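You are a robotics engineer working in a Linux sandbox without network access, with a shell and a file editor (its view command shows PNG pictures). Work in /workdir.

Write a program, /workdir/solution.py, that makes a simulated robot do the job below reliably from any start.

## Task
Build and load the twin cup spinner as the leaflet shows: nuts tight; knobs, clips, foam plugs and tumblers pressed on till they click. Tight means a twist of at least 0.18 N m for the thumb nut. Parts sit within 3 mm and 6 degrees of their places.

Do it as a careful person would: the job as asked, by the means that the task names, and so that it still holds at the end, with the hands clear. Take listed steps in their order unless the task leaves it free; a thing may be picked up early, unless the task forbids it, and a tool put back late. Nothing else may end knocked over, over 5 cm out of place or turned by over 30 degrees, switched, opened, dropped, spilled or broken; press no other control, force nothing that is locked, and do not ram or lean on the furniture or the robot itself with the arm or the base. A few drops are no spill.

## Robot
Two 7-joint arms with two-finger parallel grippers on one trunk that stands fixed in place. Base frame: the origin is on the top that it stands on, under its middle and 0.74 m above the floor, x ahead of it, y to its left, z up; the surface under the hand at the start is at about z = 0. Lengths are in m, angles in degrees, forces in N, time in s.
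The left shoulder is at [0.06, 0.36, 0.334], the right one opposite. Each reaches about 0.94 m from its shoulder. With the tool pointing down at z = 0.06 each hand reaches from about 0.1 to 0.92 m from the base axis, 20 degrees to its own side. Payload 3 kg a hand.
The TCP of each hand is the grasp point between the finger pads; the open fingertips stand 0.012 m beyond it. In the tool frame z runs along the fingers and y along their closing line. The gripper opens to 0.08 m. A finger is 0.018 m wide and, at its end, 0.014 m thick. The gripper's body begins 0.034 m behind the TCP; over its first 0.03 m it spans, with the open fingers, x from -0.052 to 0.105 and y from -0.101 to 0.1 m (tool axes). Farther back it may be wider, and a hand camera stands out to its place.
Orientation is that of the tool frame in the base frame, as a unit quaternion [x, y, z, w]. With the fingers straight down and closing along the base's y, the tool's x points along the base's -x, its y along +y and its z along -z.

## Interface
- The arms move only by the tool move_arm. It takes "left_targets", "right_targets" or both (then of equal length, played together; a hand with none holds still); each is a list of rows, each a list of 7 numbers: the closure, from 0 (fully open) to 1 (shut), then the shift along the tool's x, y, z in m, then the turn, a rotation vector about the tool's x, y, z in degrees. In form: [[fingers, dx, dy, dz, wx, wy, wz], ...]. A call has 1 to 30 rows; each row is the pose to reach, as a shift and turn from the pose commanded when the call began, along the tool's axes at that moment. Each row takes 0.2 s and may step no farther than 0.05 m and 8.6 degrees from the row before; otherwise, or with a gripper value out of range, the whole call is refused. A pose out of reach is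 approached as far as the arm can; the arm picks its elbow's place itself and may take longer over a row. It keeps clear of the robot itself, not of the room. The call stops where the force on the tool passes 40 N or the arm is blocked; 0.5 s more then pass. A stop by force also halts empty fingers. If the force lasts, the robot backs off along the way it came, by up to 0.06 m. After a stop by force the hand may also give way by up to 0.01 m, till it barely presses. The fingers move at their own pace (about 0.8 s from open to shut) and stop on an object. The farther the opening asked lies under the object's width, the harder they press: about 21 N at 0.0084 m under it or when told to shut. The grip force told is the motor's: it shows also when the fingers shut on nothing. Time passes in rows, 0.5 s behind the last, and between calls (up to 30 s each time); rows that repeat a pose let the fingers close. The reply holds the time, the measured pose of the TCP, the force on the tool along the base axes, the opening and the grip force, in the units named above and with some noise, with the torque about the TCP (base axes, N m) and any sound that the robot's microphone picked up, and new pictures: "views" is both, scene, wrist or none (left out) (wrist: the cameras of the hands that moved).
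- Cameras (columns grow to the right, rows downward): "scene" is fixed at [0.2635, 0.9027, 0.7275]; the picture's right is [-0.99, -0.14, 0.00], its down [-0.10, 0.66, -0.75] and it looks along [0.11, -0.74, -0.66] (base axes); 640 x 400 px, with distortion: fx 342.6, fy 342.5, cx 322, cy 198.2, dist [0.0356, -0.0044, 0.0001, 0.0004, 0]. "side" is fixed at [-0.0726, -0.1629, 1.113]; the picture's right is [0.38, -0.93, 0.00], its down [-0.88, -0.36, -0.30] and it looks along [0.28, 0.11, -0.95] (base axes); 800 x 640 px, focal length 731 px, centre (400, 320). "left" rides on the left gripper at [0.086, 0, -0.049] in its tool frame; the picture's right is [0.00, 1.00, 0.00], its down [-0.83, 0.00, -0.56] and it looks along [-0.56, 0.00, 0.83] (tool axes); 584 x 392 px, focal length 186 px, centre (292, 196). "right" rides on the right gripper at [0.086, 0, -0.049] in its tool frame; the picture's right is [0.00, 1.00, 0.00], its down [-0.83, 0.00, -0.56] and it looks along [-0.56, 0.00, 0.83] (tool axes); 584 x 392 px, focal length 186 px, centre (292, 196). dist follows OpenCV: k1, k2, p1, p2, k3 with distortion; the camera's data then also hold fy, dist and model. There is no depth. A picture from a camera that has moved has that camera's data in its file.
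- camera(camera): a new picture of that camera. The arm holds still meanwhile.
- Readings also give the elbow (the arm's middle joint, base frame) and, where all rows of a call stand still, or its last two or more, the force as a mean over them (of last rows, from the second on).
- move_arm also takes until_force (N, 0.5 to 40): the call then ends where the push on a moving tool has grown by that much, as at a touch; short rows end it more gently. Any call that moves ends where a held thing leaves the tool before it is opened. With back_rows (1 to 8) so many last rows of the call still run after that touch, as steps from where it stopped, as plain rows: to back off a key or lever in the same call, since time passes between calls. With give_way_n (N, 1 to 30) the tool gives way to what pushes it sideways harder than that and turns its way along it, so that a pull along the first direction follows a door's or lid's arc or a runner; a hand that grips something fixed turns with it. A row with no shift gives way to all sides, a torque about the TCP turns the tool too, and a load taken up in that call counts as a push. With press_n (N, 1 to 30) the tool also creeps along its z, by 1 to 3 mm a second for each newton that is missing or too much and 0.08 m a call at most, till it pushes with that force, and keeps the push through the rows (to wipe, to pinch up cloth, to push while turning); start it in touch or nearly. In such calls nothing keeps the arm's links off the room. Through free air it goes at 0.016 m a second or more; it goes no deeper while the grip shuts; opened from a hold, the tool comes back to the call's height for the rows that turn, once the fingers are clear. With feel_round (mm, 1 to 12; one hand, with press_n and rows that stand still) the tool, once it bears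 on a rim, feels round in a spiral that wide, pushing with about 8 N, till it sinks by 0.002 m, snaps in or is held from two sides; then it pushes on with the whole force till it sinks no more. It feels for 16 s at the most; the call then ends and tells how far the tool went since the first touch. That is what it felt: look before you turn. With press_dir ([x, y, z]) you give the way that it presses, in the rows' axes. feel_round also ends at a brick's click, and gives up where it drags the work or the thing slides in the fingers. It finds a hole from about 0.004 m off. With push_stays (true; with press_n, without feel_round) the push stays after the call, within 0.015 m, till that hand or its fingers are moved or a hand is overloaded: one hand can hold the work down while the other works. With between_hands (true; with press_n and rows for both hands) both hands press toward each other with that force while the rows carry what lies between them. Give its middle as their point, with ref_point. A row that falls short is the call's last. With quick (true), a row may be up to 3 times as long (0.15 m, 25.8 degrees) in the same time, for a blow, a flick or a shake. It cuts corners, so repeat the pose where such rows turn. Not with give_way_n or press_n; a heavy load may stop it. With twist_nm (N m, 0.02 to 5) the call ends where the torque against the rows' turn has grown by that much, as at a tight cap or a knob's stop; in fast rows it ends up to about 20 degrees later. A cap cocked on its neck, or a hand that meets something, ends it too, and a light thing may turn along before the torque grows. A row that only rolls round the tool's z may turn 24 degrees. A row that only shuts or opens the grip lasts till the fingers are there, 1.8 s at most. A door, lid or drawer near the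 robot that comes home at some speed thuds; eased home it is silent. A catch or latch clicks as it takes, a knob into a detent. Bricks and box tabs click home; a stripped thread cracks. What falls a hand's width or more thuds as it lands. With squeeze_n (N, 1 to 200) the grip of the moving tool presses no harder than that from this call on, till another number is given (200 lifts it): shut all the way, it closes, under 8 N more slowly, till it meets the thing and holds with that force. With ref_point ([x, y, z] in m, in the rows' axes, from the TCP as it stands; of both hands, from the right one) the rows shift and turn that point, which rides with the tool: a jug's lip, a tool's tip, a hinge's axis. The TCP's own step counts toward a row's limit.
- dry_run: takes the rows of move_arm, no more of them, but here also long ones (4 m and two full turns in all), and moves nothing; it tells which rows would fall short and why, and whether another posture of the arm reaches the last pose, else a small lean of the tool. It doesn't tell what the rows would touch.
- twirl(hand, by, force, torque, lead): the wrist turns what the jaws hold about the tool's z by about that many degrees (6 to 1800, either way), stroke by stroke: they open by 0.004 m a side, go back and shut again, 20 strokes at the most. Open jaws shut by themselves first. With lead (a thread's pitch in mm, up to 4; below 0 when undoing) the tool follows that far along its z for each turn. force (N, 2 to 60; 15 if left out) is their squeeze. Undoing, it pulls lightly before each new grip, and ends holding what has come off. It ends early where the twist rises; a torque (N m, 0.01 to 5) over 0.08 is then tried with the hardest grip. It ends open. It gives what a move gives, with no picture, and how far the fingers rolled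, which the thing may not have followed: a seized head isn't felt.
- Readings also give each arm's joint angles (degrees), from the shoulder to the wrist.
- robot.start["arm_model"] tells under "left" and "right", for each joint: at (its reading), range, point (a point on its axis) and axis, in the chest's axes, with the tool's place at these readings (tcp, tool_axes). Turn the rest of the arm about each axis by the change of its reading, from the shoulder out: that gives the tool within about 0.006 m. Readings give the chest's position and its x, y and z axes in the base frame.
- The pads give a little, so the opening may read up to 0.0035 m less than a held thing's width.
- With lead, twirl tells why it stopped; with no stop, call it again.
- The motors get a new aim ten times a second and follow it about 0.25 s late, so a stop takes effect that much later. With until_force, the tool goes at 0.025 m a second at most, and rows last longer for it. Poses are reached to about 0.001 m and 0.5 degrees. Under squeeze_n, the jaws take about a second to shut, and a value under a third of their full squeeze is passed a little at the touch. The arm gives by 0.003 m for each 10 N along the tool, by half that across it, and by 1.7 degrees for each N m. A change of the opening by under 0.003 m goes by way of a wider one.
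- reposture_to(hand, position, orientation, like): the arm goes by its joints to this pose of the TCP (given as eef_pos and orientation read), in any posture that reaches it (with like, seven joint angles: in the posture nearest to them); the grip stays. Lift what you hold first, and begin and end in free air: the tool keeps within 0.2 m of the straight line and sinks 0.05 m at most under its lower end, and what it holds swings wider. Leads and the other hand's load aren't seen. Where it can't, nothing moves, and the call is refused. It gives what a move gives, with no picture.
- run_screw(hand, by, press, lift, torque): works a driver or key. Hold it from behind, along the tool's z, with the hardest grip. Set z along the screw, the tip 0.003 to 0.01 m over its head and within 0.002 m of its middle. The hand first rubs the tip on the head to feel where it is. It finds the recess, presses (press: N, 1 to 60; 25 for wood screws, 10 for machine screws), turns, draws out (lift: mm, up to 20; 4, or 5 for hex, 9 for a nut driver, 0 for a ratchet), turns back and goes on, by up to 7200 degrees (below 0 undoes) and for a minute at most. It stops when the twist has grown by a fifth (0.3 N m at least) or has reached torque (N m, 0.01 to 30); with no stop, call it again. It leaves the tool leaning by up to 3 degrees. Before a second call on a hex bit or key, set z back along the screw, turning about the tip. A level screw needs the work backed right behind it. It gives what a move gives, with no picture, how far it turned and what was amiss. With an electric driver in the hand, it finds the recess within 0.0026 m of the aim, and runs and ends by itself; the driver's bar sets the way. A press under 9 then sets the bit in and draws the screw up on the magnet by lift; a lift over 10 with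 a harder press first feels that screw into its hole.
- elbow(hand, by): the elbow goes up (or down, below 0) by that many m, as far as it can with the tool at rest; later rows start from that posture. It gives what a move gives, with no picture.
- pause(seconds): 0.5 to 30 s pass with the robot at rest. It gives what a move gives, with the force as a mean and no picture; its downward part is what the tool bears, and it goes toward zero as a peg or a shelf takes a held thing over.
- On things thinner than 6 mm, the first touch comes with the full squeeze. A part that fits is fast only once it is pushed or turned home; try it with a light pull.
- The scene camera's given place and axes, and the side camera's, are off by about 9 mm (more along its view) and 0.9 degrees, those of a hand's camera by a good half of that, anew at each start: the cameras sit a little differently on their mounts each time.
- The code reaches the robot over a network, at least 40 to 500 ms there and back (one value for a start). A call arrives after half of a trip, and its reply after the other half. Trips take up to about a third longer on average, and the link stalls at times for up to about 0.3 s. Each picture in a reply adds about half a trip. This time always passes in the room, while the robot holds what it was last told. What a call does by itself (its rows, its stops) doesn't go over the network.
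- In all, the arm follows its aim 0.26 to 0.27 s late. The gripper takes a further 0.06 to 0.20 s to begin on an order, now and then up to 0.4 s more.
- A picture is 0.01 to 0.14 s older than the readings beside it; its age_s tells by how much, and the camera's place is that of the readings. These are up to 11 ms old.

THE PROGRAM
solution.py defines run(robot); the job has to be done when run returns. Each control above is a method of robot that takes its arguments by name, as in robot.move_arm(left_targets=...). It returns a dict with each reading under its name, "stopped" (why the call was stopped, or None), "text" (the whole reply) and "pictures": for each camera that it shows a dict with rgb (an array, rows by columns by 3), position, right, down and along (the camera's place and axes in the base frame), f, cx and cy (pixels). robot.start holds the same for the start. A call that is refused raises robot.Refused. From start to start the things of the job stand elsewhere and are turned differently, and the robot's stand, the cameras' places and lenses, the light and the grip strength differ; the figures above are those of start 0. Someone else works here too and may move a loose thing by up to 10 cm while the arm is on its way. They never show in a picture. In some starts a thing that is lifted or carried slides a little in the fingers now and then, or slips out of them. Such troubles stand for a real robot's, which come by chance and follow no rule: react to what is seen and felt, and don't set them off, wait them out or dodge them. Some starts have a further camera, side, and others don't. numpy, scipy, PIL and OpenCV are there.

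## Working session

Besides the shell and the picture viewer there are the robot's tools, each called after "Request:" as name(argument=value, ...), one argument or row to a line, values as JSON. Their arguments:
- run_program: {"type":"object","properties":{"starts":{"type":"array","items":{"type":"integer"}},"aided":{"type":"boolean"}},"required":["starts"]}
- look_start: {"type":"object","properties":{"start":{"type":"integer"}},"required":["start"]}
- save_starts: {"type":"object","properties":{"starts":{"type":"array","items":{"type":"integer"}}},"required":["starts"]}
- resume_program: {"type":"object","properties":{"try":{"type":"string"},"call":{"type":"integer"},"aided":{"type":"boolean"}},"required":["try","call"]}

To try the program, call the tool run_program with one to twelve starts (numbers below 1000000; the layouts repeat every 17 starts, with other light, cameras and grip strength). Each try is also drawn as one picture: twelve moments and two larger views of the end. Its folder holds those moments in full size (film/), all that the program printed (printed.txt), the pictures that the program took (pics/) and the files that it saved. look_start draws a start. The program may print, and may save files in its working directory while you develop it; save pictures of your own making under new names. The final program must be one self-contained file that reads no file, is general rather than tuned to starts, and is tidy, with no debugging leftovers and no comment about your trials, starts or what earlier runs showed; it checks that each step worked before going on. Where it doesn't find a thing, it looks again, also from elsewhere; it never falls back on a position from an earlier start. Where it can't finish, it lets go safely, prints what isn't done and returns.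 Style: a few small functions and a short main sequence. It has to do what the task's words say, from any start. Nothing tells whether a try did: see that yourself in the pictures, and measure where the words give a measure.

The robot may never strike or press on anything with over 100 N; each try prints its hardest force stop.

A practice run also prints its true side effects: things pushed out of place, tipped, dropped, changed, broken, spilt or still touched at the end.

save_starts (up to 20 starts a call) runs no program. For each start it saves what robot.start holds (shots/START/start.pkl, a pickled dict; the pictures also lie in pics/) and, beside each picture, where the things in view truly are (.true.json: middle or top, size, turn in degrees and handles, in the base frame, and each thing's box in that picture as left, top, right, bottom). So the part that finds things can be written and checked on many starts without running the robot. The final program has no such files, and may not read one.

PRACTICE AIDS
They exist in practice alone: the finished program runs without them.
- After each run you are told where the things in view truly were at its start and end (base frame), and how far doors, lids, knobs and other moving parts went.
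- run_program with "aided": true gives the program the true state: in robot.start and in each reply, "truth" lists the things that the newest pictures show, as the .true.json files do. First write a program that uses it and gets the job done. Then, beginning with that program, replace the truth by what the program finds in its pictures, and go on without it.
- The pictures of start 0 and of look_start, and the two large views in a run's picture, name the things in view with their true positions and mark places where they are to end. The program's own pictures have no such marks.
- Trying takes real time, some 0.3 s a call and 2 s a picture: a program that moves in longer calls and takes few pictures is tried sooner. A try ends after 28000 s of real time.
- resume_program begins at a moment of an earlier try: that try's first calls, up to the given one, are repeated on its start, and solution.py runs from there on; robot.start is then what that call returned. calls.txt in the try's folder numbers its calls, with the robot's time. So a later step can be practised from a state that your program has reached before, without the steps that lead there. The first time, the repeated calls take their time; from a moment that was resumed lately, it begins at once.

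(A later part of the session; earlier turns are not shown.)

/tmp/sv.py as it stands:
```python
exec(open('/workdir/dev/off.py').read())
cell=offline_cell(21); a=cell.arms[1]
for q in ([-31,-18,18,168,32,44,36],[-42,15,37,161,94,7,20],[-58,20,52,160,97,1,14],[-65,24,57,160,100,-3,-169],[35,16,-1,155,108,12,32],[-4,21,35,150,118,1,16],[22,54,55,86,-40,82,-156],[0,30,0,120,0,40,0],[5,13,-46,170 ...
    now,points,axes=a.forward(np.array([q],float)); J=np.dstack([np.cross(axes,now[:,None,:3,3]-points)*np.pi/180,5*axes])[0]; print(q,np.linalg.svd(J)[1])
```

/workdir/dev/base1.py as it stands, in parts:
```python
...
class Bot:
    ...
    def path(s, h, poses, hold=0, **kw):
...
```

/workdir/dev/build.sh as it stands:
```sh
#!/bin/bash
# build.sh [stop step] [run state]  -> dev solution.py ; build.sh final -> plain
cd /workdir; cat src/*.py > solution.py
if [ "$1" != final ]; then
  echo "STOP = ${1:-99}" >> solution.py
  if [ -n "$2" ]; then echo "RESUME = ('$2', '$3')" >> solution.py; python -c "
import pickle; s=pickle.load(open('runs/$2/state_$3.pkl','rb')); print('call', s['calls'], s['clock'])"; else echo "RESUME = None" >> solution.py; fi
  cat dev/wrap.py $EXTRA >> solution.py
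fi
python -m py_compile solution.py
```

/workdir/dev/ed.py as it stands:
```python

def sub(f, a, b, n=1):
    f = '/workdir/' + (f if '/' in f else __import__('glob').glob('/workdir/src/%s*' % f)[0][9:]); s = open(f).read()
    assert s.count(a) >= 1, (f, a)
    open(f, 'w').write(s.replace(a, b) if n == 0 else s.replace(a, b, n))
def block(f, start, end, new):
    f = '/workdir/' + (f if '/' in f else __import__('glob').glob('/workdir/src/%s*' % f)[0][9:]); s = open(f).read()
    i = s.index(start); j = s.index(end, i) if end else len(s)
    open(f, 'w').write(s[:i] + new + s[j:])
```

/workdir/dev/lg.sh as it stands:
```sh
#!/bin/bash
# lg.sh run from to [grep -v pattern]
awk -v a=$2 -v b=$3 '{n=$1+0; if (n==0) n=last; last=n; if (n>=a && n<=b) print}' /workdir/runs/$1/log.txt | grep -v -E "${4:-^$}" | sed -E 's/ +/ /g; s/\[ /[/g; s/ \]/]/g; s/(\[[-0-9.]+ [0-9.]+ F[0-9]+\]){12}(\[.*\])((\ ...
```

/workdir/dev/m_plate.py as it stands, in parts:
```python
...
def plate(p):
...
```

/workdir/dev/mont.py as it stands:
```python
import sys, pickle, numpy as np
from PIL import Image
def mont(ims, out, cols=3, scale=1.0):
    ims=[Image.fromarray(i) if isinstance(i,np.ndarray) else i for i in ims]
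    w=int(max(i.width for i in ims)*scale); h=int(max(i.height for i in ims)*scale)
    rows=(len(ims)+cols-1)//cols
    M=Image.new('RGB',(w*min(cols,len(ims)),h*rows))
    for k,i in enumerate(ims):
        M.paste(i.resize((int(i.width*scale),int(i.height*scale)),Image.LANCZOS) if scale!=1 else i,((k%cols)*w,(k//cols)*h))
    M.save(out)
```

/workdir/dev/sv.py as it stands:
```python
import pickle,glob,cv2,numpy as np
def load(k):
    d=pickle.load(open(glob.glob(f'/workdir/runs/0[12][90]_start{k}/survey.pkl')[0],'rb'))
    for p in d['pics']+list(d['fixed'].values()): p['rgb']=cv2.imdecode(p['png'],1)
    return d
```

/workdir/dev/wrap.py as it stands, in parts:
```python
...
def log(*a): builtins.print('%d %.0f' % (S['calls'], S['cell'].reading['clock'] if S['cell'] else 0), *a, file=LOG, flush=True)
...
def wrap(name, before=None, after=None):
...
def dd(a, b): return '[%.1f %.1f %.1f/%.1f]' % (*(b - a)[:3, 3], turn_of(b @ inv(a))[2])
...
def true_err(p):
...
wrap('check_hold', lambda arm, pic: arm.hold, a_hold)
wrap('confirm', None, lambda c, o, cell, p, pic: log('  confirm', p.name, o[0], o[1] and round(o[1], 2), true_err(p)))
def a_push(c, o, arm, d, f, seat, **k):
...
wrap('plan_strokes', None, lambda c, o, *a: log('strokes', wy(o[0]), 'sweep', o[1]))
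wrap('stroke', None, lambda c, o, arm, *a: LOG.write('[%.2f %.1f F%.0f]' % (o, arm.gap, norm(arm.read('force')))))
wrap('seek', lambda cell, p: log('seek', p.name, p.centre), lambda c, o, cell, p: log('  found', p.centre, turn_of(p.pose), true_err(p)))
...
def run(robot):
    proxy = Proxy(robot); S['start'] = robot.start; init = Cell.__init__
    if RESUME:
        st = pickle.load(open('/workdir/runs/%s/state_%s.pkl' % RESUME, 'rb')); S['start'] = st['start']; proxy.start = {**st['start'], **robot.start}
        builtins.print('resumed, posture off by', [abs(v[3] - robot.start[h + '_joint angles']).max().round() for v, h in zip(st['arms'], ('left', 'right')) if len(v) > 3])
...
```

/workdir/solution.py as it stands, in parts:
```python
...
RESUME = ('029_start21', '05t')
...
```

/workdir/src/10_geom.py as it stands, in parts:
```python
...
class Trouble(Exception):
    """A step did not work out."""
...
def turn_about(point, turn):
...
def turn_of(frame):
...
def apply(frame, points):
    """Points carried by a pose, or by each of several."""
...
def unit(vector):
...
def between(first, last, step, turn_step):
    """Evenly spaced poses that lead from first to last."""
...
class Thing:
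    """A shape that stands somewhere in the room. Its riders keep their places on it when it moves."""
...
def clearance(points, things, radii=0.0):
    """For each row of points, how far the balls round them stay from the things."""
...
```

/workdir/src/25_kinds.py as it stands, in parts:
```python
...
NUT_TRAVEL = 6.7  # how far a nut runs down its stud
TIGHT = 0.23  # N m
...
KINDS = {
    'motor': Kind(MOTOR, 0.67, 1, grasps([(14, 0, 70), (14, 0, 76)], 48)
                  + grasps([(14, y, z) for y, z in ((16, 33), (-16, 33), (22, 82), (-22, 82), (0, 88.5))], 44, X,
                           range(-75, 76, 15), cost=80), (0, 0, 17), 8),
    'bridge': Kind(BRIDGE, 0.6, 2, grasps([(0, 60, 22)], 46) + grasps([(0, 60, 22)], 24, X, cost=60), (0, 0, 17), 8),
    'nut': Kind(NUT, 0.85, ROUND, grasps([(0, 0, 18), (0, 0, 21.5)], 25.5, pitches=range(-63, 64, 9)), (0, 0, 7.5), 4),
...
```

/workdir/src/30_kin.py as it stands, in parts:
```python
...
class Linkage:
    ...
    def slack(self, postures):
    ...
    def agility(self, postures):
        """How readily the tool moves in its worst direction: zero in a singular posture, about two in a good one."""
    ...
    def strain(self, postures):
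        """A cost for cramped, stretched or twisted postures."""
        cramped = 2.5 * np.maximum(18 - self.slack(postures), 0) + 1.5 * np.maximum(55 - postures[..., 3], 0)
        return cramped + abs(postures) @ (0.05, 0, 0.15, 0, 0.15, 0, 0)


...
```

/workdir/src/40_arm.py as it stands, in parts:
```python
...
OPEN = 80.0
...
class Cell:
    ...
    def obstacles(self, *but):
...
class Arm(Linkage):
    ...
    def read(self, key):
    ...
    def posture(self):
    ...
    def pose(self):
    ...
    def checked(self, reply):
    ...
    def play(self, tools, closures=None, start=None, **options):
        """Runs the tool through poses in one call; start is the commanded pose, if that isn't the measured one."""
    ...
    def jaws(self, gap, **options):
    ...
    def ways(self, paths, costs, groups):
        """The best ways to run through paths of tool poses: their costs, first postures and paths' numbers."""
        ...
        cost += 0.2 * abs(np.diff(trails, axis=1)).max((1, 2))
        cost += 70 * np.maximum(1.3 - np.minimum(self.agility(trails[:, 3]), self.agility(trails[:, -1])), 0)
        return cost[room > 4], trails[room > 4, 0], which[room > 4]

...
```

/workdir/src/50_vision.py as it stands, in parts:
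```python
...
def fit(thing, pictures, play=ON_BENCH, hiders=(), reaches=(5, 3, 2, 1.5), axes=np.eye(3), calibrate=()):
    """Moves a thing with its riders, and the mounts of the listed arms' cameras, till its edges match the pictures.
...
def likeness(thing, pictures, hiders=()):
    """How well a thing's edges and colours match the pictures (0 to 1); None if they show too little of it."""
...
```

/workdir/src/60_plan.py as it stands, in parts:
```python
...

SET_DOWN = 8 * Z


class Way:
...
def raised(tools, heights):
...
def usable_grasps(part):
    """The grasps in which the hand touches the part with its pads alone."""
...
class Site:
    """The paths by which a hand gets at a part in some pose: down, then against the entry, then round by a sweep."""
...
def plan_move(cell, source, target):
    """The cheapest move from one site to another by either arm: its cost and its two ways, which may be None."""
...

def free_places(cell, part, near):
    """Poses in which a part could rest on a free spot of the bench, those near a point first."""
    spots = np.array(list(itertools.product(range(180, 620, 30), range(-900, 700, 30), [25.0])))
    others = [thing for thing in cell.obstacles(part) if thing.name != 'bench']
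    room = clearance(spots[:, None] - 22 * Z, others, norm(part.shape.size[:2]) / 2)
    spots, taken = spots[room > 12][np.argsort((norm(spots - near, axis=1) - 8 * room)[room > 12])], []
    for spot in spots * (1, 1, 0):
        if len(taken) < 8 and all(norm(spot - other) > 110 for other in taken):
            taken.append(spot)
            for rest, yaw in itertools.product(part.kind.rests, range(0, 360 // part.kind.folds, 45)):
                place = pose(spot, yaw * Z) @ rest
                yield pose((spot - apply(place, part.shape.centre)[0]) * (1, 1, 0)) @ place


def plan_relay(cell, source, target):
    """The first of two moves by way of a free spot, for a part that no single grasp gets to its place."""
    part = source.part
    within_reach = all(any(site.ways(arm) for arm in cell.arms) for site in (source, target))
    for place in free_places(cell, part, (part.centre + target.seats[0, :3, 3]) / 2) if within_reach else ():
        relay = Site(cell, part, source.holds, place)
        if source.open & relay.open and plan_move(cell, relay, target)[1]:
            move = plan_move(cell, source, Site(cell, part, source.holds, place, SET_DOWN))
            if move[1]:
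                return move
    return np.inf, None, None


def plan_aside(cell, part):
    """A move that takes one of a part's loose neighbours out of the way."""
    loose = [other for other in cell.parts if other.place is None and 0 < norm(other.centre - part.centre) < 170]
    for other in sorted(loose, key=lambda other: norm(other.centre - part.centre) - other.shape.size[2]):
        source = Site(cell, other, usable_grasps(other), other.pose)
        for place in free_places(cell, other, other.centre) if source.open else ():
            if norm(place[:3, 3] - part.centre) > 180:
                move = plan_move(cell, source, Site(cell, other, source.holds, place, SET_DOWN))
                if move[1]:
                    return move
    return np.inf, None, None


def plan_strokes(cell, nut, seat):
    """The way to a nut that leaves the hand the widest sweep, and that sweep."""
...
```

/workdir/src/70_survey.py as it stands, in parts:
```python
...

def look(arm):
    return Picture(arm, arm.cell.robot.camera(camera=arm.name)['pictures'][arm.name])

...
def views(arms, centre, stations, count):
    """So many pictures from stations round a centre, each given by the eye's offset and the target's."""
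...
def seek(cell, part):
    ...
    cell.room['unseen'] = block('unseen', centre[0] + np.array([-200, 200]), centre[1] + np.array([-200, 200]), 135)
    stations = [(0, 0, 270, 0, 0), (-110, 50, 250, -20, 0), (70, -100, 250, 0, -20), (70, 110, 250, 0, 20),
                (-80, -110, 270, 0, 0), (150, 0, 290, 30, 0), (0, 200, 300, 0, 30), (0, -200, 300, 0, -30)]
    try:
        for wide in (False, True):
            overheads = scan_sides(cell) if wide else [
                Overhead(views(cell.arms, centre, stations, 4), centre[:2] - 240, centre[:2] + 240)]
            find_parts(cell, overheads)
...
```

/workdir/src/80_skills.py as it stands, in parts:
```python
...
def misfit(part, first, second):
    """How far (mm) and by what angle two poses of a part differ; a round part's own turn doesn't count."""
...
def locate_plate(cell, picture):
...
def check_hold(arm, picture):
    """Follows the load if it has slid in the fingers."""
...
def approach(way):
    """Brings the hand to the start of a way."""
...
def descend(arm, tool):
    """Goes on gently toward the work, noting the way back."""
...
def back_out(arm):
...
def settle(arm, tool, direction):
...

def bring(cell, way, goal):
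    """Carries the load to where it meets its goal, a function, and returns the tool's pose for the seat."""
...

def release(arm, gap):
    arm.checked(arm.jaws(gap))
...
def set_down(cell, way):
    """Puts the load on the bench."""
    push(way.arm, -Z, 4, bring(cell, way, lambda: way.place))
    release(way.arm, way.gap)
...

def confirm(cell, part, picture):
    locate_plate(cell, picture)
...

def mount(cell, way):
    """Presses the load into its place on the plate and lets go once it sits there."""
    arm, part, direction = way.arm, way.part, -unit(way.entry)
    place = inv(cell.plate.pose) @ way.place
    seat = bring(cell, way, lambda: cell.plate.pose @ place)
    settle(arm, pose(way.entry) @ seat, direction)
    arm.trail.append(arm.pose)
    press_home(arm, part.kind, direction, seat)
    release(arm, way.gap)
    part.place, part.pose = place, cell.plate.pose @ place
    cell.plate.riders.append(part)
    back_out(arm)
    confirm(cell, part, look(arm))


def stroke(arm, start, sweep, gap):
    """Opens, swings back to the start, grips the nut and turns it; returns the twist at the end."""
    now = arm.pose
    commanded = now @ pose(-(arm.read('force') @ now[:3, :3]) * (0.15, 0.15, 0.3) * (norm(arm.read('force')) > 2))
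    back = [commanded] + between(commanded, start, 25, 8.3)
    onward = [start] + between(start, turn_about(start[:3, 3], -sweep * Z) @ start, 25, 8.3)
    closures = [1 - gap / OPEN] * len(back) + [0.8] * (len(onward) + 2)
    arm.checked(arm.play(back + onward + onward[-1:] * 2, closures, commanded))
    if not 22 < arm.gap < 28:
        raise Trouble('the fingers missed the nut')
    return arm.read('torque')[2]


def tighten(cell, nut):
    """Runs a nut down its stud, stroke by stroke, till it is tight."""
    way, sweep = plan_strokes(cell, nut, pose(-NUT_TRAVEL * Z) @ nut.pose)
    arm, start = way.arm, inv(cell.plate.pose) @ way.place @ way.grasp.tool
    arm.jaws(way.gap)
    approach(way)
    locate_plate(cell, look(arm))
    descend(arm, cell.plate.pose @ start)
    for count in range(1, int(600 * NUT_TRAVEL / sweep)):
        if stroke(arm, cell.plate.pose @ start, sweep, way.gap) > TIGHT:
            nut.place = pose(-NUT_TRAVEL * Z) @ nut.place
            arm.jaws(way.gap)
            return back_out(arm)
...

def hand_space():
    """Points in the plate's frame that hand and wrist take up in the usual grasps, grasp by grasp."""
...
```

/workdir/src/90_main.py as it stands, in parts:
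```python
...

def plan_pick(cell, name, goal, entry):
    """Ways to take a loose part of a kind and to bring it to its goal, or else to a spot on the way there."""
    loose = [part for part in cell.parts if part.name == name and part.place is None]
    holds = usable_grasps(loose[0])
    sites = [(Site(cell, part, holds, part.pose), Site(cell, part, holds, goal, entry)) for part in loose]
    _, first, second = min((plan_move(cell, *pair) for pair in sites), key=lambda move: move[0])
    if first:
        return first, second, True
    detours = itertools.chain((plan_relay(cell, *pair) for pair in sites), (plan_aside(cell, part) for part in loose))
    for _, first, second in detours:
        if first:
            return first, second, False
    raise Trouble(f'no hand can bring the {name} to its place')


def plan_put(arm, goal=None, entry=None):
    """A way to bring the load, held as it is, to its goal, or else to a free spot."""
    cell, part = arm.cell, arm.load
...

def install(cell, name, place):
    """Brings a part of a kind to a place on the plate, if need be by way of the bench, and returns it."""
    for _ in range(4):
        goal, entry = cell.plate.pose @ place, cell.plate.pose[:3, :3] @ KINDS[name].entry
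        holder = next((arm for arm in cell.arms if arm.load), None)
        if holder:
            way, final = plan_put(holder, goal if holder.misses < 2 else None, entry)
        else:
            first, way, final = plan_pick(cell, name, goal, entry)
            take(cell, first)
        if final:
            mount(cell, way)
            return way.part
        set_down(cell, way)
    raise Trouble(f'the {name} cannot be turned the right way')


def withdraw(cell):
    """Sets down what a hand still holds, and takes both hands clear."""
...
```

```bash
cd /workdir; ls runs; tail -n 32 runs/032*/log.txt | cut -c1-260; ls /tmp/*.py
```

```text
002_start5
003_start0
004_start3
005_start3
006_start3
007_start3
008_start3
009_start3
010_start3
011_start3
012_start3
013_start3
014_start3
015_start3
016_start3
017_start20
017_start3
017_start37
018_start3
019_start17
019_start18
019_start19
019_start20
019_start21
019_start22
019_start23
019_start24
019_start25
020_start26
020_start27
020_start28
020_start29
020_start30
020_start31
020_start32
020_start33
021_start3
022_start18
022_start20
022_start22
023_start18
024_start18
025_start18
025_start20
025_start21
025_start27
026_start18
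027_start18
028_start18
029_start21
029_start26
029_start27
029_start33
030_start26
031_start26
032_start21
383 943 18 0 7.0 s turn -75 T 0.01 gap 24.5 F 9 26.7 [ 12.  68.  53. 105. -50.  28. -44.]
384 949 19 0 6.2 s turn -75 T -0.02 gap 24.5 F 6 26.8 [ 11.  68.  54. 105. -50.  29. -44.]
385 956 20 0 6.7 s turn -75 T -0.01 gap 24.2 F 6 26.3 [ 11.  68.  54. 105. -51.  29. -43.]
386 962 21 0 6.5 s turn -75 T -0.04 gap 24.2 F 5 23.8 [ 11.  69.  54. 105. -51.  29. -43.]
387 969 22 0 6.5 s turn -75 T -0.02 gap 24.2 F 6 24.1 [ 11.  69.  54. 105. -51.  29. -43.]
388 975 23 0 6.5 s turn -75 T 0.00 gap 24.2 F 7 26.4 [ 11.  69.  54. 105. -51.  29. -43.]
389 982 24 0 6.4 s turn -75 T 0.07 gap 24.6 F 6 29.7 [ 11.  69.  54. 105. -51.  28. -43.]
390 988 25 0 6.4 s turn -75 T -0.01 gap 24.4 F 7 24.4 [ 11.  69.  54. 105. -51.  29. -43.]
391 994 26 0 6.3 s turn -75 T 0.04 gap 24.5 F 5 26.8 [ 11.  69.  54. 105. -52.  28. -43.]
392 1001 27 0 6.1 s turn -75 T -0.04 gap 24.5 F 5 24.1 [ 10.  69.  55. 105. -52.  30. -43.]
393 1007 28 0 6.8 s turn -75 T -0.01 gap 24.5 F 4 23.9 [ 10.  70.  55. 105. -52.  30. -43.]
394 1013 29 0 5.9 s turn -75 T 0.03 gap 24.5 F 4 24.5 [ 10.  70.  55. 105. -52.  30. -42.]
395 1013   ~ move_arm stopped in row 20 (left hand): the torque grew by the amount asked; the commanded pose is now the measured one
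395 1019 30 0 5.4 s turn -48 T -0.39 gap 24.3 F 1 26.5 [ 22.  57.  40. 109. -60.  11.  -2.]
396 1019   ~ move_arm stopped in row 12 (left hand): the torque grew by the amount asked; the commanded pose is now the measured one
396 1023 31 0 4.2 s turn -19 T 0.00 gap 25.3 F 5 25.8 [ 51.  46.   9. 109. -66.  -1.  50.]
397 1028 32 0 5.3 s turn -75 T 0.15 gap 25.3 F 4 28.8 [ 10.  69.  55. 105. -52.  30. -42.]
398 1035 33 0 6.6 s turn -75 T 0.05 gap 25.3 F 5 27.6 [ 10.  70.  55. 105. -53.  30. -42.]
399 1035   ~ move_arm stopped in row 16 (left hand): the torque grew by the amount asked; the commanded pose is now the measured one
399 1040 34 0 5.2 s turn -18 T 0.15 gap 24.6 F 2 26.1 [ 52.  46.   8. 109. -64.  -1.  50.]
400 1045 35 1 4.6 s turn -75 T 0.15 gap 25.4 F 4 28.8 [ 10.  70.  55. 105. -52.  30. -42.]
401 1045   ~ move_arm stopped in row 12 (left hand): the force on the tool passed its limit at 40 N (the readings are from after the
401 1048 36 1 3.8 s turn 0 T -0.16 gap 25.2 F 0 27.0 [ 65.  44.  -4. 109. -67.   2.  76.]
402 1052 37 1 3.5 s turn -75 T 0.12 gap 25.2 F 2 27.2 [ 10.  70.  55. 105. -53.  30. -42.]
405 1057   ~ move_arm stopped in row 9 (left hand): the torque grew by the amount asked; the commanded pose is now the measured one
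405 1060 38 2 7.6 s turn -15 T -0.10 gap 24.2 F 3 25.2 [ 54.  45.   6. 108. -69.  -1.  58.]
408 1063   ~ move_arm stopped in row 10 (left hand): the torque grew by the amount asked; the commanded pose is now the measured one
408 1066 39 2 6.1 s turn -14 T -0.14 gap 24.6 F 4 24.7 [ 54.  45.   6. 109. -68.  -1.  58.]
411 1069   ~ move_arm stopped in row 10 (left hand): the torque grew by the amount asked; the commanded pose is now the measured one
411 1072 40 2 6.1 s turn -15 T -0.17 gap 24.6 F 4 23.8 [ 54.  45.   5. 109. -68.  -1.  57.]
414 1075   ~ move_arm stopped in row 11 (left hand): the torque grew by the amount asked; the commanded pose is now the measured one
414 1078 41 2 5.8 s turn -15 T -0.01 gap 24.4 F 3 23.4 [ 55.  45.   4. 109. -68.  -2.  57.]
/tmp/a.py
/tmp/c1.py
/tmp/c2.py
/tmp/c3.py
/tmp/c4.py
/tmp/c5.py
/tmp/c6.py
/tmp/d1.py
/tmp/f1.py
/tmp/f2.py
/tmp/f3.py
/tmp/h.py
/tmp/k.py
/tmp/n1.py
/tmp/n2.py
/tmp/n3.py
/tmp/p1.py
/tmp/q.py
/tmp/r1.py
/tmp/sv.py
/tmp/t1.py
/tmp/t2.py
/tmp/t3.py
/tmp/x.py
/tmp/x1.py
```

```bash
cd /workdir; for r in 029_start21 029_start33 029_start26; do ls -l --time-style=full-iso runs/$r/state_*.pkl | awk '{print $7,$9}' | sed 's/\.[0-9]* / /; s/runs.*state_//' | tr '\n' ' '; echo; grep '== step' runs/$r/log.txt | awk '{print $1,$2,$5,$6,$7}' | tr '\n' '|'; echo; done; cat dev/off.py
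```

```text
20:38:21 00.pkl 20:38:21 01.pkl 20:39:10 02.pkl 20:41:51 03.pkl 20:42:50 04.pkl 20:43:47 04t.pkl 20:51:36 05.pkl 20:52:32 05t.pkl 21:01:30 06.pkl 21:02:14 06t.pkl 21:09:26 07.pkl 21:11:31 08.pkl 
57 100 0 make_room cpu|57 100 1 install motor|87 160 2 install motor|182 313 3 install bridge|214 366 4 install nut|238 407 4 tighten cpu|[0.00 25.1 F9][0.04 25.1 F10][0.38|360 815 5 tighten cpu|[0.09 25.1 F3][0.04 25.0 F4][0.09|470 1301 6 tighten cpu|[0.00 25.3 F11][-0.02 24.2 F10][-0.01|577 1661 8 install knob|
20:38:10 00.pkl 20:38:10 01.pkl 20:38:56 02.pkl 20:39:42 03.pkl 20:40:30 04.pkl 20:41:15 04t.pkl 20:46:05 05.pkl 20:46:59 05t.pkl 20:51:20 06.pkl 20:52:17 06t.pkl 21:01:49 07.pkl 21:02:39 08.pkl 21:03:25 09.pkl 21:04:22 10.pkl 21:05:16 11.pkl 21:06:05 12.pkl 
51 82 0 make_room cpu|51 82 1 install motor|77 140 2 install motor|106 188 3 install bridge|138 236 4 install nut|161 272 4 tighten cpu|[-0.03 24.9 F5][-0.01 24.6 F3][0.06|236 548 5 tighten cpu|[0.00 24.8 F3][-0.04 24.6 F2][0.00|306 798 6 tighten cpu|[0.24 25.0 == step 7|449 1316 8 install knob|476 1358 9 install saddle|505 1406 10 install saddle|533 1449 11 install tray|558 1494 12 install tray|
20:37:56 00.pkl 20:37:56 01.pkl 20:38:42 02.pkl 20:39:24 03.pkl 20:40:08 04.pkl 20:40:50 04t.pkl 20:47:44 05.pkl 20:48:47 05t.pkl 20:53:33 06.pkl 20:54:25 06t.pkl 20:59:49 07.pkl 21:00:30 08.pkl 
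50 74 0 make_room cpu|50 74 1 install motor|76 128 2 install motor|105 173 3 install bridge|134 217 4 install nut|158 252 4 tighten cpu|[0.24 25.3 == step 5|263 629 5 tighten cpu|[-0.02 24.3 F5][0.00 24.1 F5][0.01|330 887 6 tighten cpu|[0.54 24.3 == step 7|415 1178 8 install knob|
"""offline helpers"""
import sys,glob,pickle,time,os
sys.path.insert(0,'/workdir/dev')
for f in sorted(glob.glob('/workdir/src/*.py')): exec(compile(open(f).read(),f,'exec'))
exec(open('/workdir/dev/fake.py').read())
import sv
from mont import mont
np.set_printoptions(precision=2,suppress=True,linewidth=170)
class Stub:
    def __init__(s,name): s.name=name; s.mount=CAMERA
def old_survey(k,cal=True):
    d=sv.load(k); arms={h:Stub(h) for h in('left','right')}; pics=[]
    for p in d['pics']:
        a=arms[p['hand']]; a.pose=p['tool']; a.gap=p['gap']; P=Picture(a,p); P.tag=p['tag']; pics.append(P)
    if cal and os.path.exists('/workdir/dev/cal.pkl'):
        c=pickle.load(open('/workdir/dev/cal.pkl','rb'))[k]
        for h in arms: arms[h].mount=c[h]
        d['plate']=c['plate']
    return d,arms,pics
SH={'spinner base plate':PLATE,'support bridge':BRIDGE,'spinner motor':MOTOR,'bearing saddle':SADDLE,'drip tray':TRAY,'pink collar arm':ARMS['pink'],'green collar arm':ARMS['green'],'speed knob':KNOB,'keeper clip':CLIP,'pink foam plug':PLUGS['pink'],'black skinny tumbler':TUMBLERS['black']}
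def true_things(truth):
    out=[]
    for t in truth:
        n=t['name']; x,y,z=1000*np.array(t['centre']); yaw=t['yaw']
        if 'collar' in n: yaw+=90 if 'pink' in n else -90
        out.append(Thing(n,SH[n],pose((x,y,27 if 'collar' in n else 0),yaw*Z)))
    return out
def yaw_of(T): return np.degrees(np.arctan2(T[1,0],T[0,0]))
def draw(P,things,k=1,crop=None,hiders=(),size=300):
    uv=np.vstack([P.outline(t.shape,t.pose,hiders)[1] for t in things]); im=(255*(P.rgb/255.)**.75).astype('u1')
    if crop is not None:
        c=(uv.min(0)+uv.max(0))/2; k=size/((uv.max(0)-uv.min(0)).max()+crop); o=size/2-k*c; sz=(size,size)
    else: o=np.array([k/2-.5]*2); sz=(int(584*k),int(392*k))
    im=cv2.warpAffine(im,np.array([[k,0,o[0]],[0,k,o[1]]]),sz,flags=cv2.INTER_CUBIC)
    for p in (uv*k+o).round().astype(int): cv2.circle(im,(int(p[0]),int(p[1])),0,(0,255,255),-1)
    return im
NAMES=dict(gplug='green plug',pplug='pink plug',btum='black tumbler',wtum='white tumbler',garm='green arm',parm='pink arm')
WALL={17:(-527,732),18:(-529,732),20:(-828,733),23:(-978,686),24:(-528,734),25:(-927,735),28:(-827,734),31:(-880,683),33:(-828,733)}
def offline_cell(k):
    r=Fake(k%17); cell=Cell(r); F=pickle.load(open(f'/workdir/dev/found{k}.pkl','rb'))
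    side,back=WALL.get(k,(-1028,733)); cell.plate.pose=F[0][1]
    cell.room=dict(leaflet=Thing('leaflet',LEAFLET_STAND,F[1][1]),back=Thing('wall',Shape(Solid((back+10,2000),2000,(0,2000))),pose()),side=Thing('wall',Shape(Solid(2000,(-2000,side-10),(0,2000))),pose()))
    cell.parts=[Part(NAMES.get(n,n)) for n,p in F[2:]]
    for q,(n,p) in zip(cell.parts,F[2:]): q.pose=p; q.astray=False
    if k==28: [p for p in cell.parts if p.name=='saddle'][1].pose=pose((570,39,0),-66*Z)
    A=[p for p in cell.parts if 'arm' in p.name]; R=A[0].pose.copy(); R[:3,3]=(A[0].pose[:3,3]+A[1].pose[:3,3])/2*(1,1,0); cell.room['rack']=Thing('rack',RACK,R)
    cell.choose_homes()
    for a in cell.arms: r.put(a.name,a.home)
    cell.reading=r.state
    return cell
def tilt(T): return int(np.degrees(np.arccos(np.clip(-T[2,2],-1,1)))+.5)*(1 if T[2,0]>0 else -1)
from PIL import Image
def run_looks(run):
    """pictures of a run, with stubs for arms"""
    L=pickle.load(open(f'/workdir/runs/{run}/looks.pkl','rb')); arms={h:Stub(h) for h in('left','right')}; out={}
    F=[f[:-4] for f in sorted(glob.glob(f'/workdir/runs/{run}/pics/*.png'),key=lambda f:int(os.path.basename(f).split('_')[0])) if not os.path.basename(f).startswith('000') and re.search('left|right',f[-10:])]
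    if len(F)!=len(L): print('pics',len(F),'looks',len(L))
    for l,f in zip(L[::-1],F[::-1]) if len(F)>len(L) else zip(L,F):
        assert f.endswith(l['arm']),(f,l['arm'],l['call']); out[l['call']]=(l,f)
    class Lazy(dict):
        def __missing__(s,c):
            l,f=out[c]; j=json.load(open(f+'.json')); a=arms[l['arm']]; a.pose=l['tool']; a.gap=l['gap']
            j=dict(j); j['rgb']=np.array(Image.open(f+'.png').convert('RGB')); P=Picture(a,j); P.j=j; P.l=l; P.call=c; s[c]=P; return P
    for c,(l,f) in out.items(): arms[l['arm']].mount=l['mount']
    return Lazy(),arms,{c:v[0] for c,v in out.items()}
def mnt(a): return np.r_[(inv(CAMERA)@a.mount)[:3,3],turn_of(inv(CAMERA)@a.mount)]
def parts_of(l):
    out=[]
    for n,p,placed,astray,held in l['parts']:
        q=Part(n); q.pose=p; q.astray=astray; q.held=held; q.place=np.eye(4) if placed else None; out.append(q)
    return out
class R0:
    class Refused(Exception): pass
def state_cell(run,name,layout):
    st=pickle.load(open(f'/workdir/runs/{run}/state_{name}.pkl','rb')); r=Fake(layout); r.start={**r.start,**st['start']}; r.state=dict(r.start); r.L={h:Linkage(r.start,h) for h in('left','right')}
    cell=Cell(r); cell.plate.pose=st['plate']; shapes=dict(wall=Shape(Solid((8,2000),2000,(0,2000))),leaflet=LEAFLET_STAND,rack=RACK)
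    cell.room={k:Thing(n,shapes[n],p) for k,(n,p) in st['room'].items()}; cell.parts=[Part(p[0]) for p in st['parts']]
    for p,(_,*v) in zip(cell.parts,st['parts']): p.pose,p.place,p.astray=v
    cell.plate.riders=[p for p in cell.parts if p.place is not None]
    for a,v in zip(cell.arms,st['arms']): a.mount,a.home,a.closure=v[:3]; r.put(a.name,v[3] if len(v)>3 else a.home)
    cell.reading=r.state
    return cell
```

```bash
cd /workdir; W=220 dev/lg.sh 029_start33 558 700 | head -70; cat /tmp/q.py
```

```text
558 1494 plate [0.1 0.0 0.0/-0.0] fit [0.1 0.1 -0.0/-0.1] found 0.82 true[0.2 -0.6 0.0]
558 1494 confirm tray [0.8 0.9] 0.89 true[0.3 0.2 0.0]
558 1494 mounted
558 1494 == step 12 install tray cpu 105
558 1494 take tray right cost 58 tilt 30 gap 70 width 54 at [-25. 0. 20.5]
562 1501 spot tray [-0.1 -0.3 0.0/0.1] like 0.9 fit [-0.3 -0.6 -0.4/0.1] true[-0.1 0.6 0.0]
564 1509 spot tray [0.0 0.2 0.0/-0.0] like 0.9 fit [0.1 0.3 -0.5/-0.0] true[-0.1 0.5 0.0]
568 1515 taken gap 53.3 grip 20.0 F [-1.4 0.4 -0.5] slid [-0.6 0. 0.6]
568 1515 set_down tray right cost 85 tilt 30 gap 61 width 54 at [-25. 0. 20.5] [210. -540. 0.]
571 1518 hold 69 0.80 gap 53.3 true[-0.6 0.1 0.7]
571 1518 plate [1.6 1.2 0.0/-0.3] fit [1.6 1.2 -0.2/-0.3] found 0.75 true[-1.4 -1.8 0.0]
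573 1526 hold 69 0.70 gap 53.3 true[0.4 -0.3 -0.2]
573 1526 plate [0.0 0.0 0.0/0.0] fit [0.0 0.0 0.0/0.0] found 0.00 true[-1.4 -1.8 0.0]
575 1528 hold 69 0.69 gap 53.3 true[-0.2 -0.2 -0.0]
575 1528 plate [0.0 0.0 0.0/0.0] fit [0.0 0.0 0.0/0.0] found 0.00 true[-1.4 -1.8 0.0]
577 1532 push 4 left -0.4 side [-0.2 -0.2 0.] F [0.3 -1. 3.6] T [13. 8. -1.] 
580 1537 take tray right cost 80 tilt 45 gap 70 width 54 at [-25. 0. 20.5]
584 1545 PRINT Trying again: the right arm fell short
584 1545 take tray right cost 146 tilt 45 gap 70 width 54 at [-25. 0. 20.5]
586 1547 PRINT Trying again: the right arm fell short
586 1547 take tray right cost 216 tilt 45 gap 70 width 54 at [-25. 0. 20.5]
588 1550 PRINT Trying again: the right arm fell short
588 1550 take tray right cost 286 tilt 45 gap 70 width 54 at [-25. 0. 20.5]
590 1552 PRINT Trying again: the right arm fell short
590 1552 take tray right cost 356 tilt 45 gap 70 width 54 at [-25. 0. 20.5]
592 1554 PRINT Trying again: the right arm fell short
592 1554 take tray right cost 426 tilt 45 gap 70 width 54 at [-25. 0. 20.5]
594 1556 PRINT Stopped: the right arm fell short. Not done: tray, green arm, pink arm, clip, clip, green plug, pink plug, white tumbler, black tumbler
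exec(open('/workdir/dev/off.py').read())
run=sys.argv[1]; L={l['call']:l for l in pickle.load(open(f'/workdir/runs/{run}/looks.pkl','rb'))}; cell=state_cell(run,sys.argv[2],int(run.split('start')[1])%17)
for c in L:
    if int(sys.argv[3])<=c<=int(sys.argv[4]):
        l=L[c]; a=[a for a in cell.arms if a.name==l['arm']][0]; q=l['q'][None]; H=apply(l['tool'],hand_points(l['gap']))
        near=min((clearance(H[None],[t])[0],t.name) for t in cell.obstacles() if t.name not in('nut','plate','bench'))
        tools,b,r=a.balls(q); fold=(cdist(H,b[0,:7])-r[:7]).min(); wr=(cdist(b[0,-9:],b[0,:5])-r[:5]-r[-9:,None]).min(); body=min((clearance(b[:,4:],[t],r[4:])[0],t.name) for t in cell.obstacles())
        print(c,l['arm'],l['q'].round(),'slack %.0f'%a.slack(q)[0],'hand %.0f %s'%near,'body %.0f %s'%body,'fold %.0f %.0f'%(fold,wr),l['tool'][:3,3].round())
print(a.low,a.high)
```

```bash
cd /workdir; cat > /tmp/e1.py <<'EOF'
exec(open('dev/ed.py').read())
# strain steeper near the limits, agility over the whole working part of a path
sub('30', "cramped = 2.5 * np.maximum(18 - self.slack(postures), 0) + 1.5", "cramped = 0.35 * np.maximum(19 - self.slack(postures), 0) ** 2 + 1.5")
sub('40', """        cost += 70 * np.maximum(1.3 - np.minimum(self.agility(trails[:, 3]), self.agility(trails[:, -1])), 0)
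""", """        cost += 70 * np.maximum(1.3 - self.agility(trails[:, 3:].reshape(-1, 7)).reshape(len(which), -1).min(1), 0)
""")
# relay spots
block('60', "def free_places", "def plan_strokes", '''def free_places(cell, part, near):
    """Poses in which a part could rest on a free spot of the bench, those near a point first."""
    spots = np.array(list(itertools.product(range(180, 620, 30), range(-900, 700, 30), [0.0])))
    others = [thing for thing in cell.obstacles(part) if thing.name != 'bench']
    room = clearance(spots[:, None] + 3 * Z, others, norm(part.shape.size[:2]) / 2)
    cramped = np.maximum(330 - cdist(spots, [arm.points[1] * (1, 1, 0) for arm in cell.arms]).min(1), 0)
    spots, taken = spots[room > 12][np.argsort((norm(spots - near, axis=1) - 8 * room + 3 * cramped)[room > 12])], []
    for spot in spots:
        if len(taken) < 8 and all(norm(spot - other) > 110 for other in taken):
            taken.append(spot)
            for rest, yaw in itertools.product(part.kind.rests, range(0, 360 // part.kind.folds, 45)):
                place = pose(spot, yaw * Z) @ rest
                yield pose((spot - apply(place, part.shape.centre)[0]) * (1, 1, 0)) @ place


def cheapest(moves, enough):
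    """The cheapest of some moves; the search ends early, and the longer it lasts the less it asks."""
    best = (np.inf, None, None)
    for count, move in enumerate(moves):
        best = min(best, move, key=lambda move: move[0])
        if best[0] < enough + 15 * count:
            break
    return best


def relays(cell, source, target):
    """First moves to free spots from where a part gets to its place, each with the cost of both moves."""
    part = source.part
    within_reach = all(any(site.ways(arm) for arm in cell.arms) for site in (source, target))
    for place in free_places(cell, part, (part.centre + target.seats[0, :3, 3]) / 2) if within_reach else ():
        relay = Site(cell, part, source.holds, place)
        later = plan_move(cell, relay, target)[0] if source.open & relay.open else np.inf
        if later < np.inf:
            cost, first, second = plan_move(cell, source, Site(cell, part, source.holds, place, SET_DOWN))
            yield cost + later, first, second


def clearings(cell, part):
    """Moves that take one of a part's loose neighbours out of the way."""
    loose = [other for other in cell.parts if other.place is None and 0 < norm(other.centre - part.centre) < 170]
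    for other in sorted(loose, key=lambda other: norm(other.centre - part.centre) - other.shape.size[2]):
        source = Site(cell, other, usable_grasps(other), other.pose)
        for place in free_places(cell, other, other.centre) if source.open else ():
            if norm(place[:3, 3] - part.centre) > 180:
                yield plan_move(cell, source, Site(cell, other, source.holds, place, SET_DOWN))


''')
block('90', "def plan_pick", "def plan_put", '''def plan_pick(cell, name, goal, entry):
    """Ways to take a loose part of a kind and to bring it to its goal, or else to a spot on the way there."""
    loose = [part for part in cell.parts if part.name == name and part.place is None]
    holds = usable_grasps(loose[0])
    sites = [(Site(cell, part, holds, part.pose), Site(cell, part, holds, goal, entry)) for part in loose]
    best = direct = min((plan_move(cell, *pair) for pair in sites), key=lambda move: move[0])
    if best[0] > AWKWARD:
        relay = cheapest((move for pair in sites for move in relays(cell, *pair)), 250)
        best = relay if relay[0] < direct[0] else direct
    if best[0] == np.inf:
        best = cheapest((move for part in loose for move in clearings(cell, part)), 150)
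    if best[0] == np.inf:
        raise Trouble(f'no hand can bring the {name} to its place')
    return best[1], best[2], best is direct


''')
sub('60', "SET_DOWN = 8 * Z\n", "SET_DOWN = 8 * Z\nAWKWARD = 300  # a move that costs more is compared with two moves by way of the bench\n")
block('90', "def install", "def withdraw", '''def install(cell, name, place):
    """Brings a part of a kind to a place on the plate, if need be by way of the bench, and returns it."""
    for _ in range(6):
        for part in cell.plate.riders:
            if part.name == name and norm((part.place - place)[:3, 3]) < 10:
                return confirm(cell, part)
        goal, entry = cell.plate.pose @ place, cell.plate.pose[:3, :3] @ KINDS[name].entry
        holder = next((arm for arm in cell.arms if arm.load), None)
        if holder:
            way, final = plan_put(holder, goal if holder.misses < 2 else None, entry)
        else:
            first, way, final = plan_pick(cell, name, goal, entry)
            take(cell, first)
        (mount if final else set_down)(cell, way)
    raise Trouble(f'the {name} cannot be turned the right way')


''')
block('80', "def bring", "def release", '''def bring(cell, way, place=None):
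    """Carries the load to where it meets its place on the plate, or else on the bench; returns the tool's seat."""
    arm = way.arm
    approach(way)
    for height in (22, 0, None):
        picture = look(arm)
        check_hold(arm, picture)
        if place is not None:
            locate_plate(cell, picture)
        seat = (way.place if place is None else cell.plate.pose @ place) @ inv(arm.hold)
        if norm((seat - way.path[-1])[:3, 3]) > 8 or norm(turn_of(inv(seat) @ way.path[-1])) > 6:
            raise Trouble(f'the way for the {way.part.name} has changed')
        if height is not None:
            descend(arm, raised(pose(way.entry) @ seat, height))
    return seat


''')
sub('80', "bring(cell, way, lambda: way.place)", "bring(cell, way)")
block('80', "def confirm", "def hand_space", '''def mount(cell, way):
    """Presses the load into its place on the plate and lets go once it sits there."""
    arm, part, direction = way.arm, way.part, -unit(way.entry)
    place = inv(cell.plate.pose) @ way.place
    seat = bring(cell, way, place)
    settle(arm, pose(way.entry) @ seat, direction)
    arm.trail.append(arm.pose)
    press_home(arm, part.kind, direction, seat)
    release(arm, way.gap)
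    part.place, part.pose = place, cell.plate.pose @ place
    cell.plate.riders.append(part)
    back_out(arm)


def seated(cell, part, picture):
    """Whether a picture shows a part in its place on the plate."""
    locate_plate(cell, picture)
    seen, hiders = Thing(part.name, part.shape, part.pose), others(cell, part)
    fit(seen, [picture], (2, 2, 2, 2, 2, 2), hiders, (4, 3, 2))
    plain = (likeness(seen, [picture], hiders) or 0) > 0.5 * part.kind.likeness
    return plain and (misfit(part, part.pose, seen.pose) < (3, 5)).all()


def confirm(cell, part):
    """Returns a fitted part once it is seen in its place, if need be from elsewhere."""
    if seated(cell, part, look(min(cell.arms, key=lambda arm: norm(arm.pose[:3, 3] - part.centre)))):
        return part
    if any(seated(cell, part, picture) for picture in views(cell.arms, part.centre * (1, 1, 0), AROUND, 3)):
        return part
    cell.plate.riders.remove(part)
    part.place, part.astray = None, True
    raise Trouble(f'the {part.name} is not in its place')


def wind(start, sweep, step):
    """Tool poses that turn clockwise about the upright through the TCP."""
    return between(start, turn_about(start[:3, 3], -sweep * Z) @ start, 25, step)


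def regrip(arm, start, gap):
    """Opens, swings back to the start of a stroke and shuts on the nut."""
    if arm.closure > 1 - gap / OPEN + 0.01:
        arm.jaws(gap)
    back = between(arm.pose, start, 25, 8.3)
    arm.checked(arm.play(back + [start], [arm.closure] * len(back) + [0.8]))
    if not 22 < arm.gap < 28:
        raise Trouble('the fingers missed the nut')


def stroke(arm, start, sweep, gap):
    """Turns the nut on and lets go; tells whether it began to bind."""
    turns = wind(start, sweep, 8.3)
    reply = arm.play(turns + turns[-1:], [arm.closure] * len(turns) + [1 - gap / OPEN], start, twist_nm=0.7 * TIGHT)
    if reply['stopped']:
        arm.closure = 0.8
    return 'torque' in (reply['stopped'] or '') or not arm.checked(reply)


def cinch(arm, start, sweep):
    """Turns the nut on in small steps; tells whether the wrist felt the twist asked for."""
    turns = [start] + wind(start, min(sweep, 40), 4.5)
    return any(arm.checked(arm.play([after], start=before)) and arm.read('torque')[2] > TIGHT
               for before, after in zip(turns, turns[1:]))


def tighten(cell, nut):
    """Runs a nut down its stud, stroke by stroke, till it is tight; now and then the arm takes up its posture anew."""
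    way, sweep = plan_strokes(cell, nut, pose(-NUT_TRAVEL * Z) @ nut.pose)
    arm, grip, binds = way.arm, inv(cell.plate.pose) @ way.place @ way.grasp.tool, False
    for count in range(int(600 * NUT_TRAVEL / sweep)):
        if count % 12 == 0:
            arm.jaws(way.gap)
            back_out(arm)
            approach(way)
            locate_plate(cell, look(arm))
            start = cell.plate.pose @ grip
            descend(arm, start)
        regrip(arm, start, way.gap)
        if binds and cinch(arm, start, sweep):
            nut.place = pose(-NUT_TRAVEL * Z) @ nut.place
            return
        binds = not binds and stroke(arm, start, sweep, way.gap)
    raise Trouble('the nut does not get tight')


''')
sub('70', """    stations = [(0, 0, 270, 0, 0), (-110, 50, 250, -20, 0), (70, -100, 250, 0, -20), (70, 110, 250, 0, 20),
                (-80, -110, 270, 0, 0), (150, 0, 290, 30, 0), (0, 200, 300, 0, 30), (0, -200, 300, 0, -30)]
""", "")
sub('70', "views(cell.arms, centre, stations, 4)", "views(cell.arms, centre, AROUND, 4)")
sub('70', "def look(arm):", """AROUND = [(0, 0, 270, 0, 0), (-110, 50, 250, -20, 0), (70, -100, 250, 0, -20), (70, 110, 250, 0, 20),
          (-80, -110, 270, 0, 0), (150, 0, 290, 30, 0), (0, 200, 300, 0, 30), (0, -200, 300, 0, -30)]


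def look(arm):""")
sub('dev/wrap.py', "wrap('confirm', None, lambda c, o, cell, p, pic: log('  confirm', p.name, o[0], o[1] and round(o[1], 2), true_err(p)))",
 "wrap('likeness', None, lambda c, o, t, *a: S.update(like=(o, t.pose)))\nwrap('seated', None, lambda c, o, cell, p, pic: log('  seated', o, p.name, dd(p.pose, S['like'][1]), misfit(p, p.pose, S['like'][1]), S['like'][0] and round(S['like'][0], 2), true_err(p)))")
sub('dev/wrap.py', "wrap('stroke', None, lambda c, o, arm, *a: LOG.write('[%.2f %.1f F%.0f]' % (o, arm.gap, norm(arm.read('force')))))",
 "wrap('regrip', None, lambda c, o, arm, *a: LOG.write('[0.0 %.1f F%.0f]' % (arm.gap, norm(arm.read('force')))))\nwrap('cinch', lambda *a: S['calls'], lambda c, o, arm, *a: log('  cinch', o, S['calls'] - c, arm.read('torque')[2].round(2).item(), 'F', arm.read('force'), arm.posture.round()))")
sub('dev/wrap.py', "    if RESUME:\n", "    if RESUME and robot.start['clock'] > 5:\n")
EOF
python /tmp/e1.py; sed -n '/^def recover/,/^def install/p' src/90_main.py | head -12
```

```text
def recover(cell):
    """Gets the hands back to free air, and notes a load that is gone."""
    for arm in cell.arms:
        if arm.load and abs(arm.gap - arm.held_gap) > 4:
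            arm.load.pose, arm.load.astray, arm.load = arm.pose @ arm.hold, True, None
        elif arm.trail and not arm.load and arm.read('grasp_force') > 5:
            arm.jaws(arm.gap + 8)
        back_out(arm)


def persist(cell, action, *arguments):
    """Does something, and tries again after a mishap."""
```

```bash
cd /workdir; cat > /tmp/e1.py <<'EOF'
exec(open('dev/ed.py').read())
block('80', "def regrip", "def cinch", '''def regrip(arm, start, gap):
    """Opens, swings back to the start of a stroke and shuts on the nut."""
    if arm.gap < gap - 2:
        arm.jaws(gap)
    back = between(arm.pose, start, 25, 8.3)
    arm.checked(arm.play(back + [start], [arm.closure] * len(back) + [0.8]))
    if not 22 < arm.gap < 28:
        raise Trouble('the fingers missed the nut')


def stroke(arm, start, sweep, gap):
    """Turns the nut on and lets go; tells whether it began to bind."""
    turns = wind(start, sweep, 8.3)
    reply = arm.play(turns + turns[-1:], [arm.closure] * len(turns) + [1 - gap / OPEN], start, twist_nm=0.7 * TIGHT)
    if 'torque grew' in (reply['stopped'] or ''):
        return True
    arm.checked(reply)
    return False


''')
sub('80', """            nut.place = pose(-NUT_TRAVEL * Z) @ nut.place
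            return
""", """            nut.place, nut.pose = pose(-NUT_TRAVEL * Z) @ nut.place, way.place
            return
""")
EOF
python /tmp/e1.py; dev/build.sh 0
```

```text
(no output)
```

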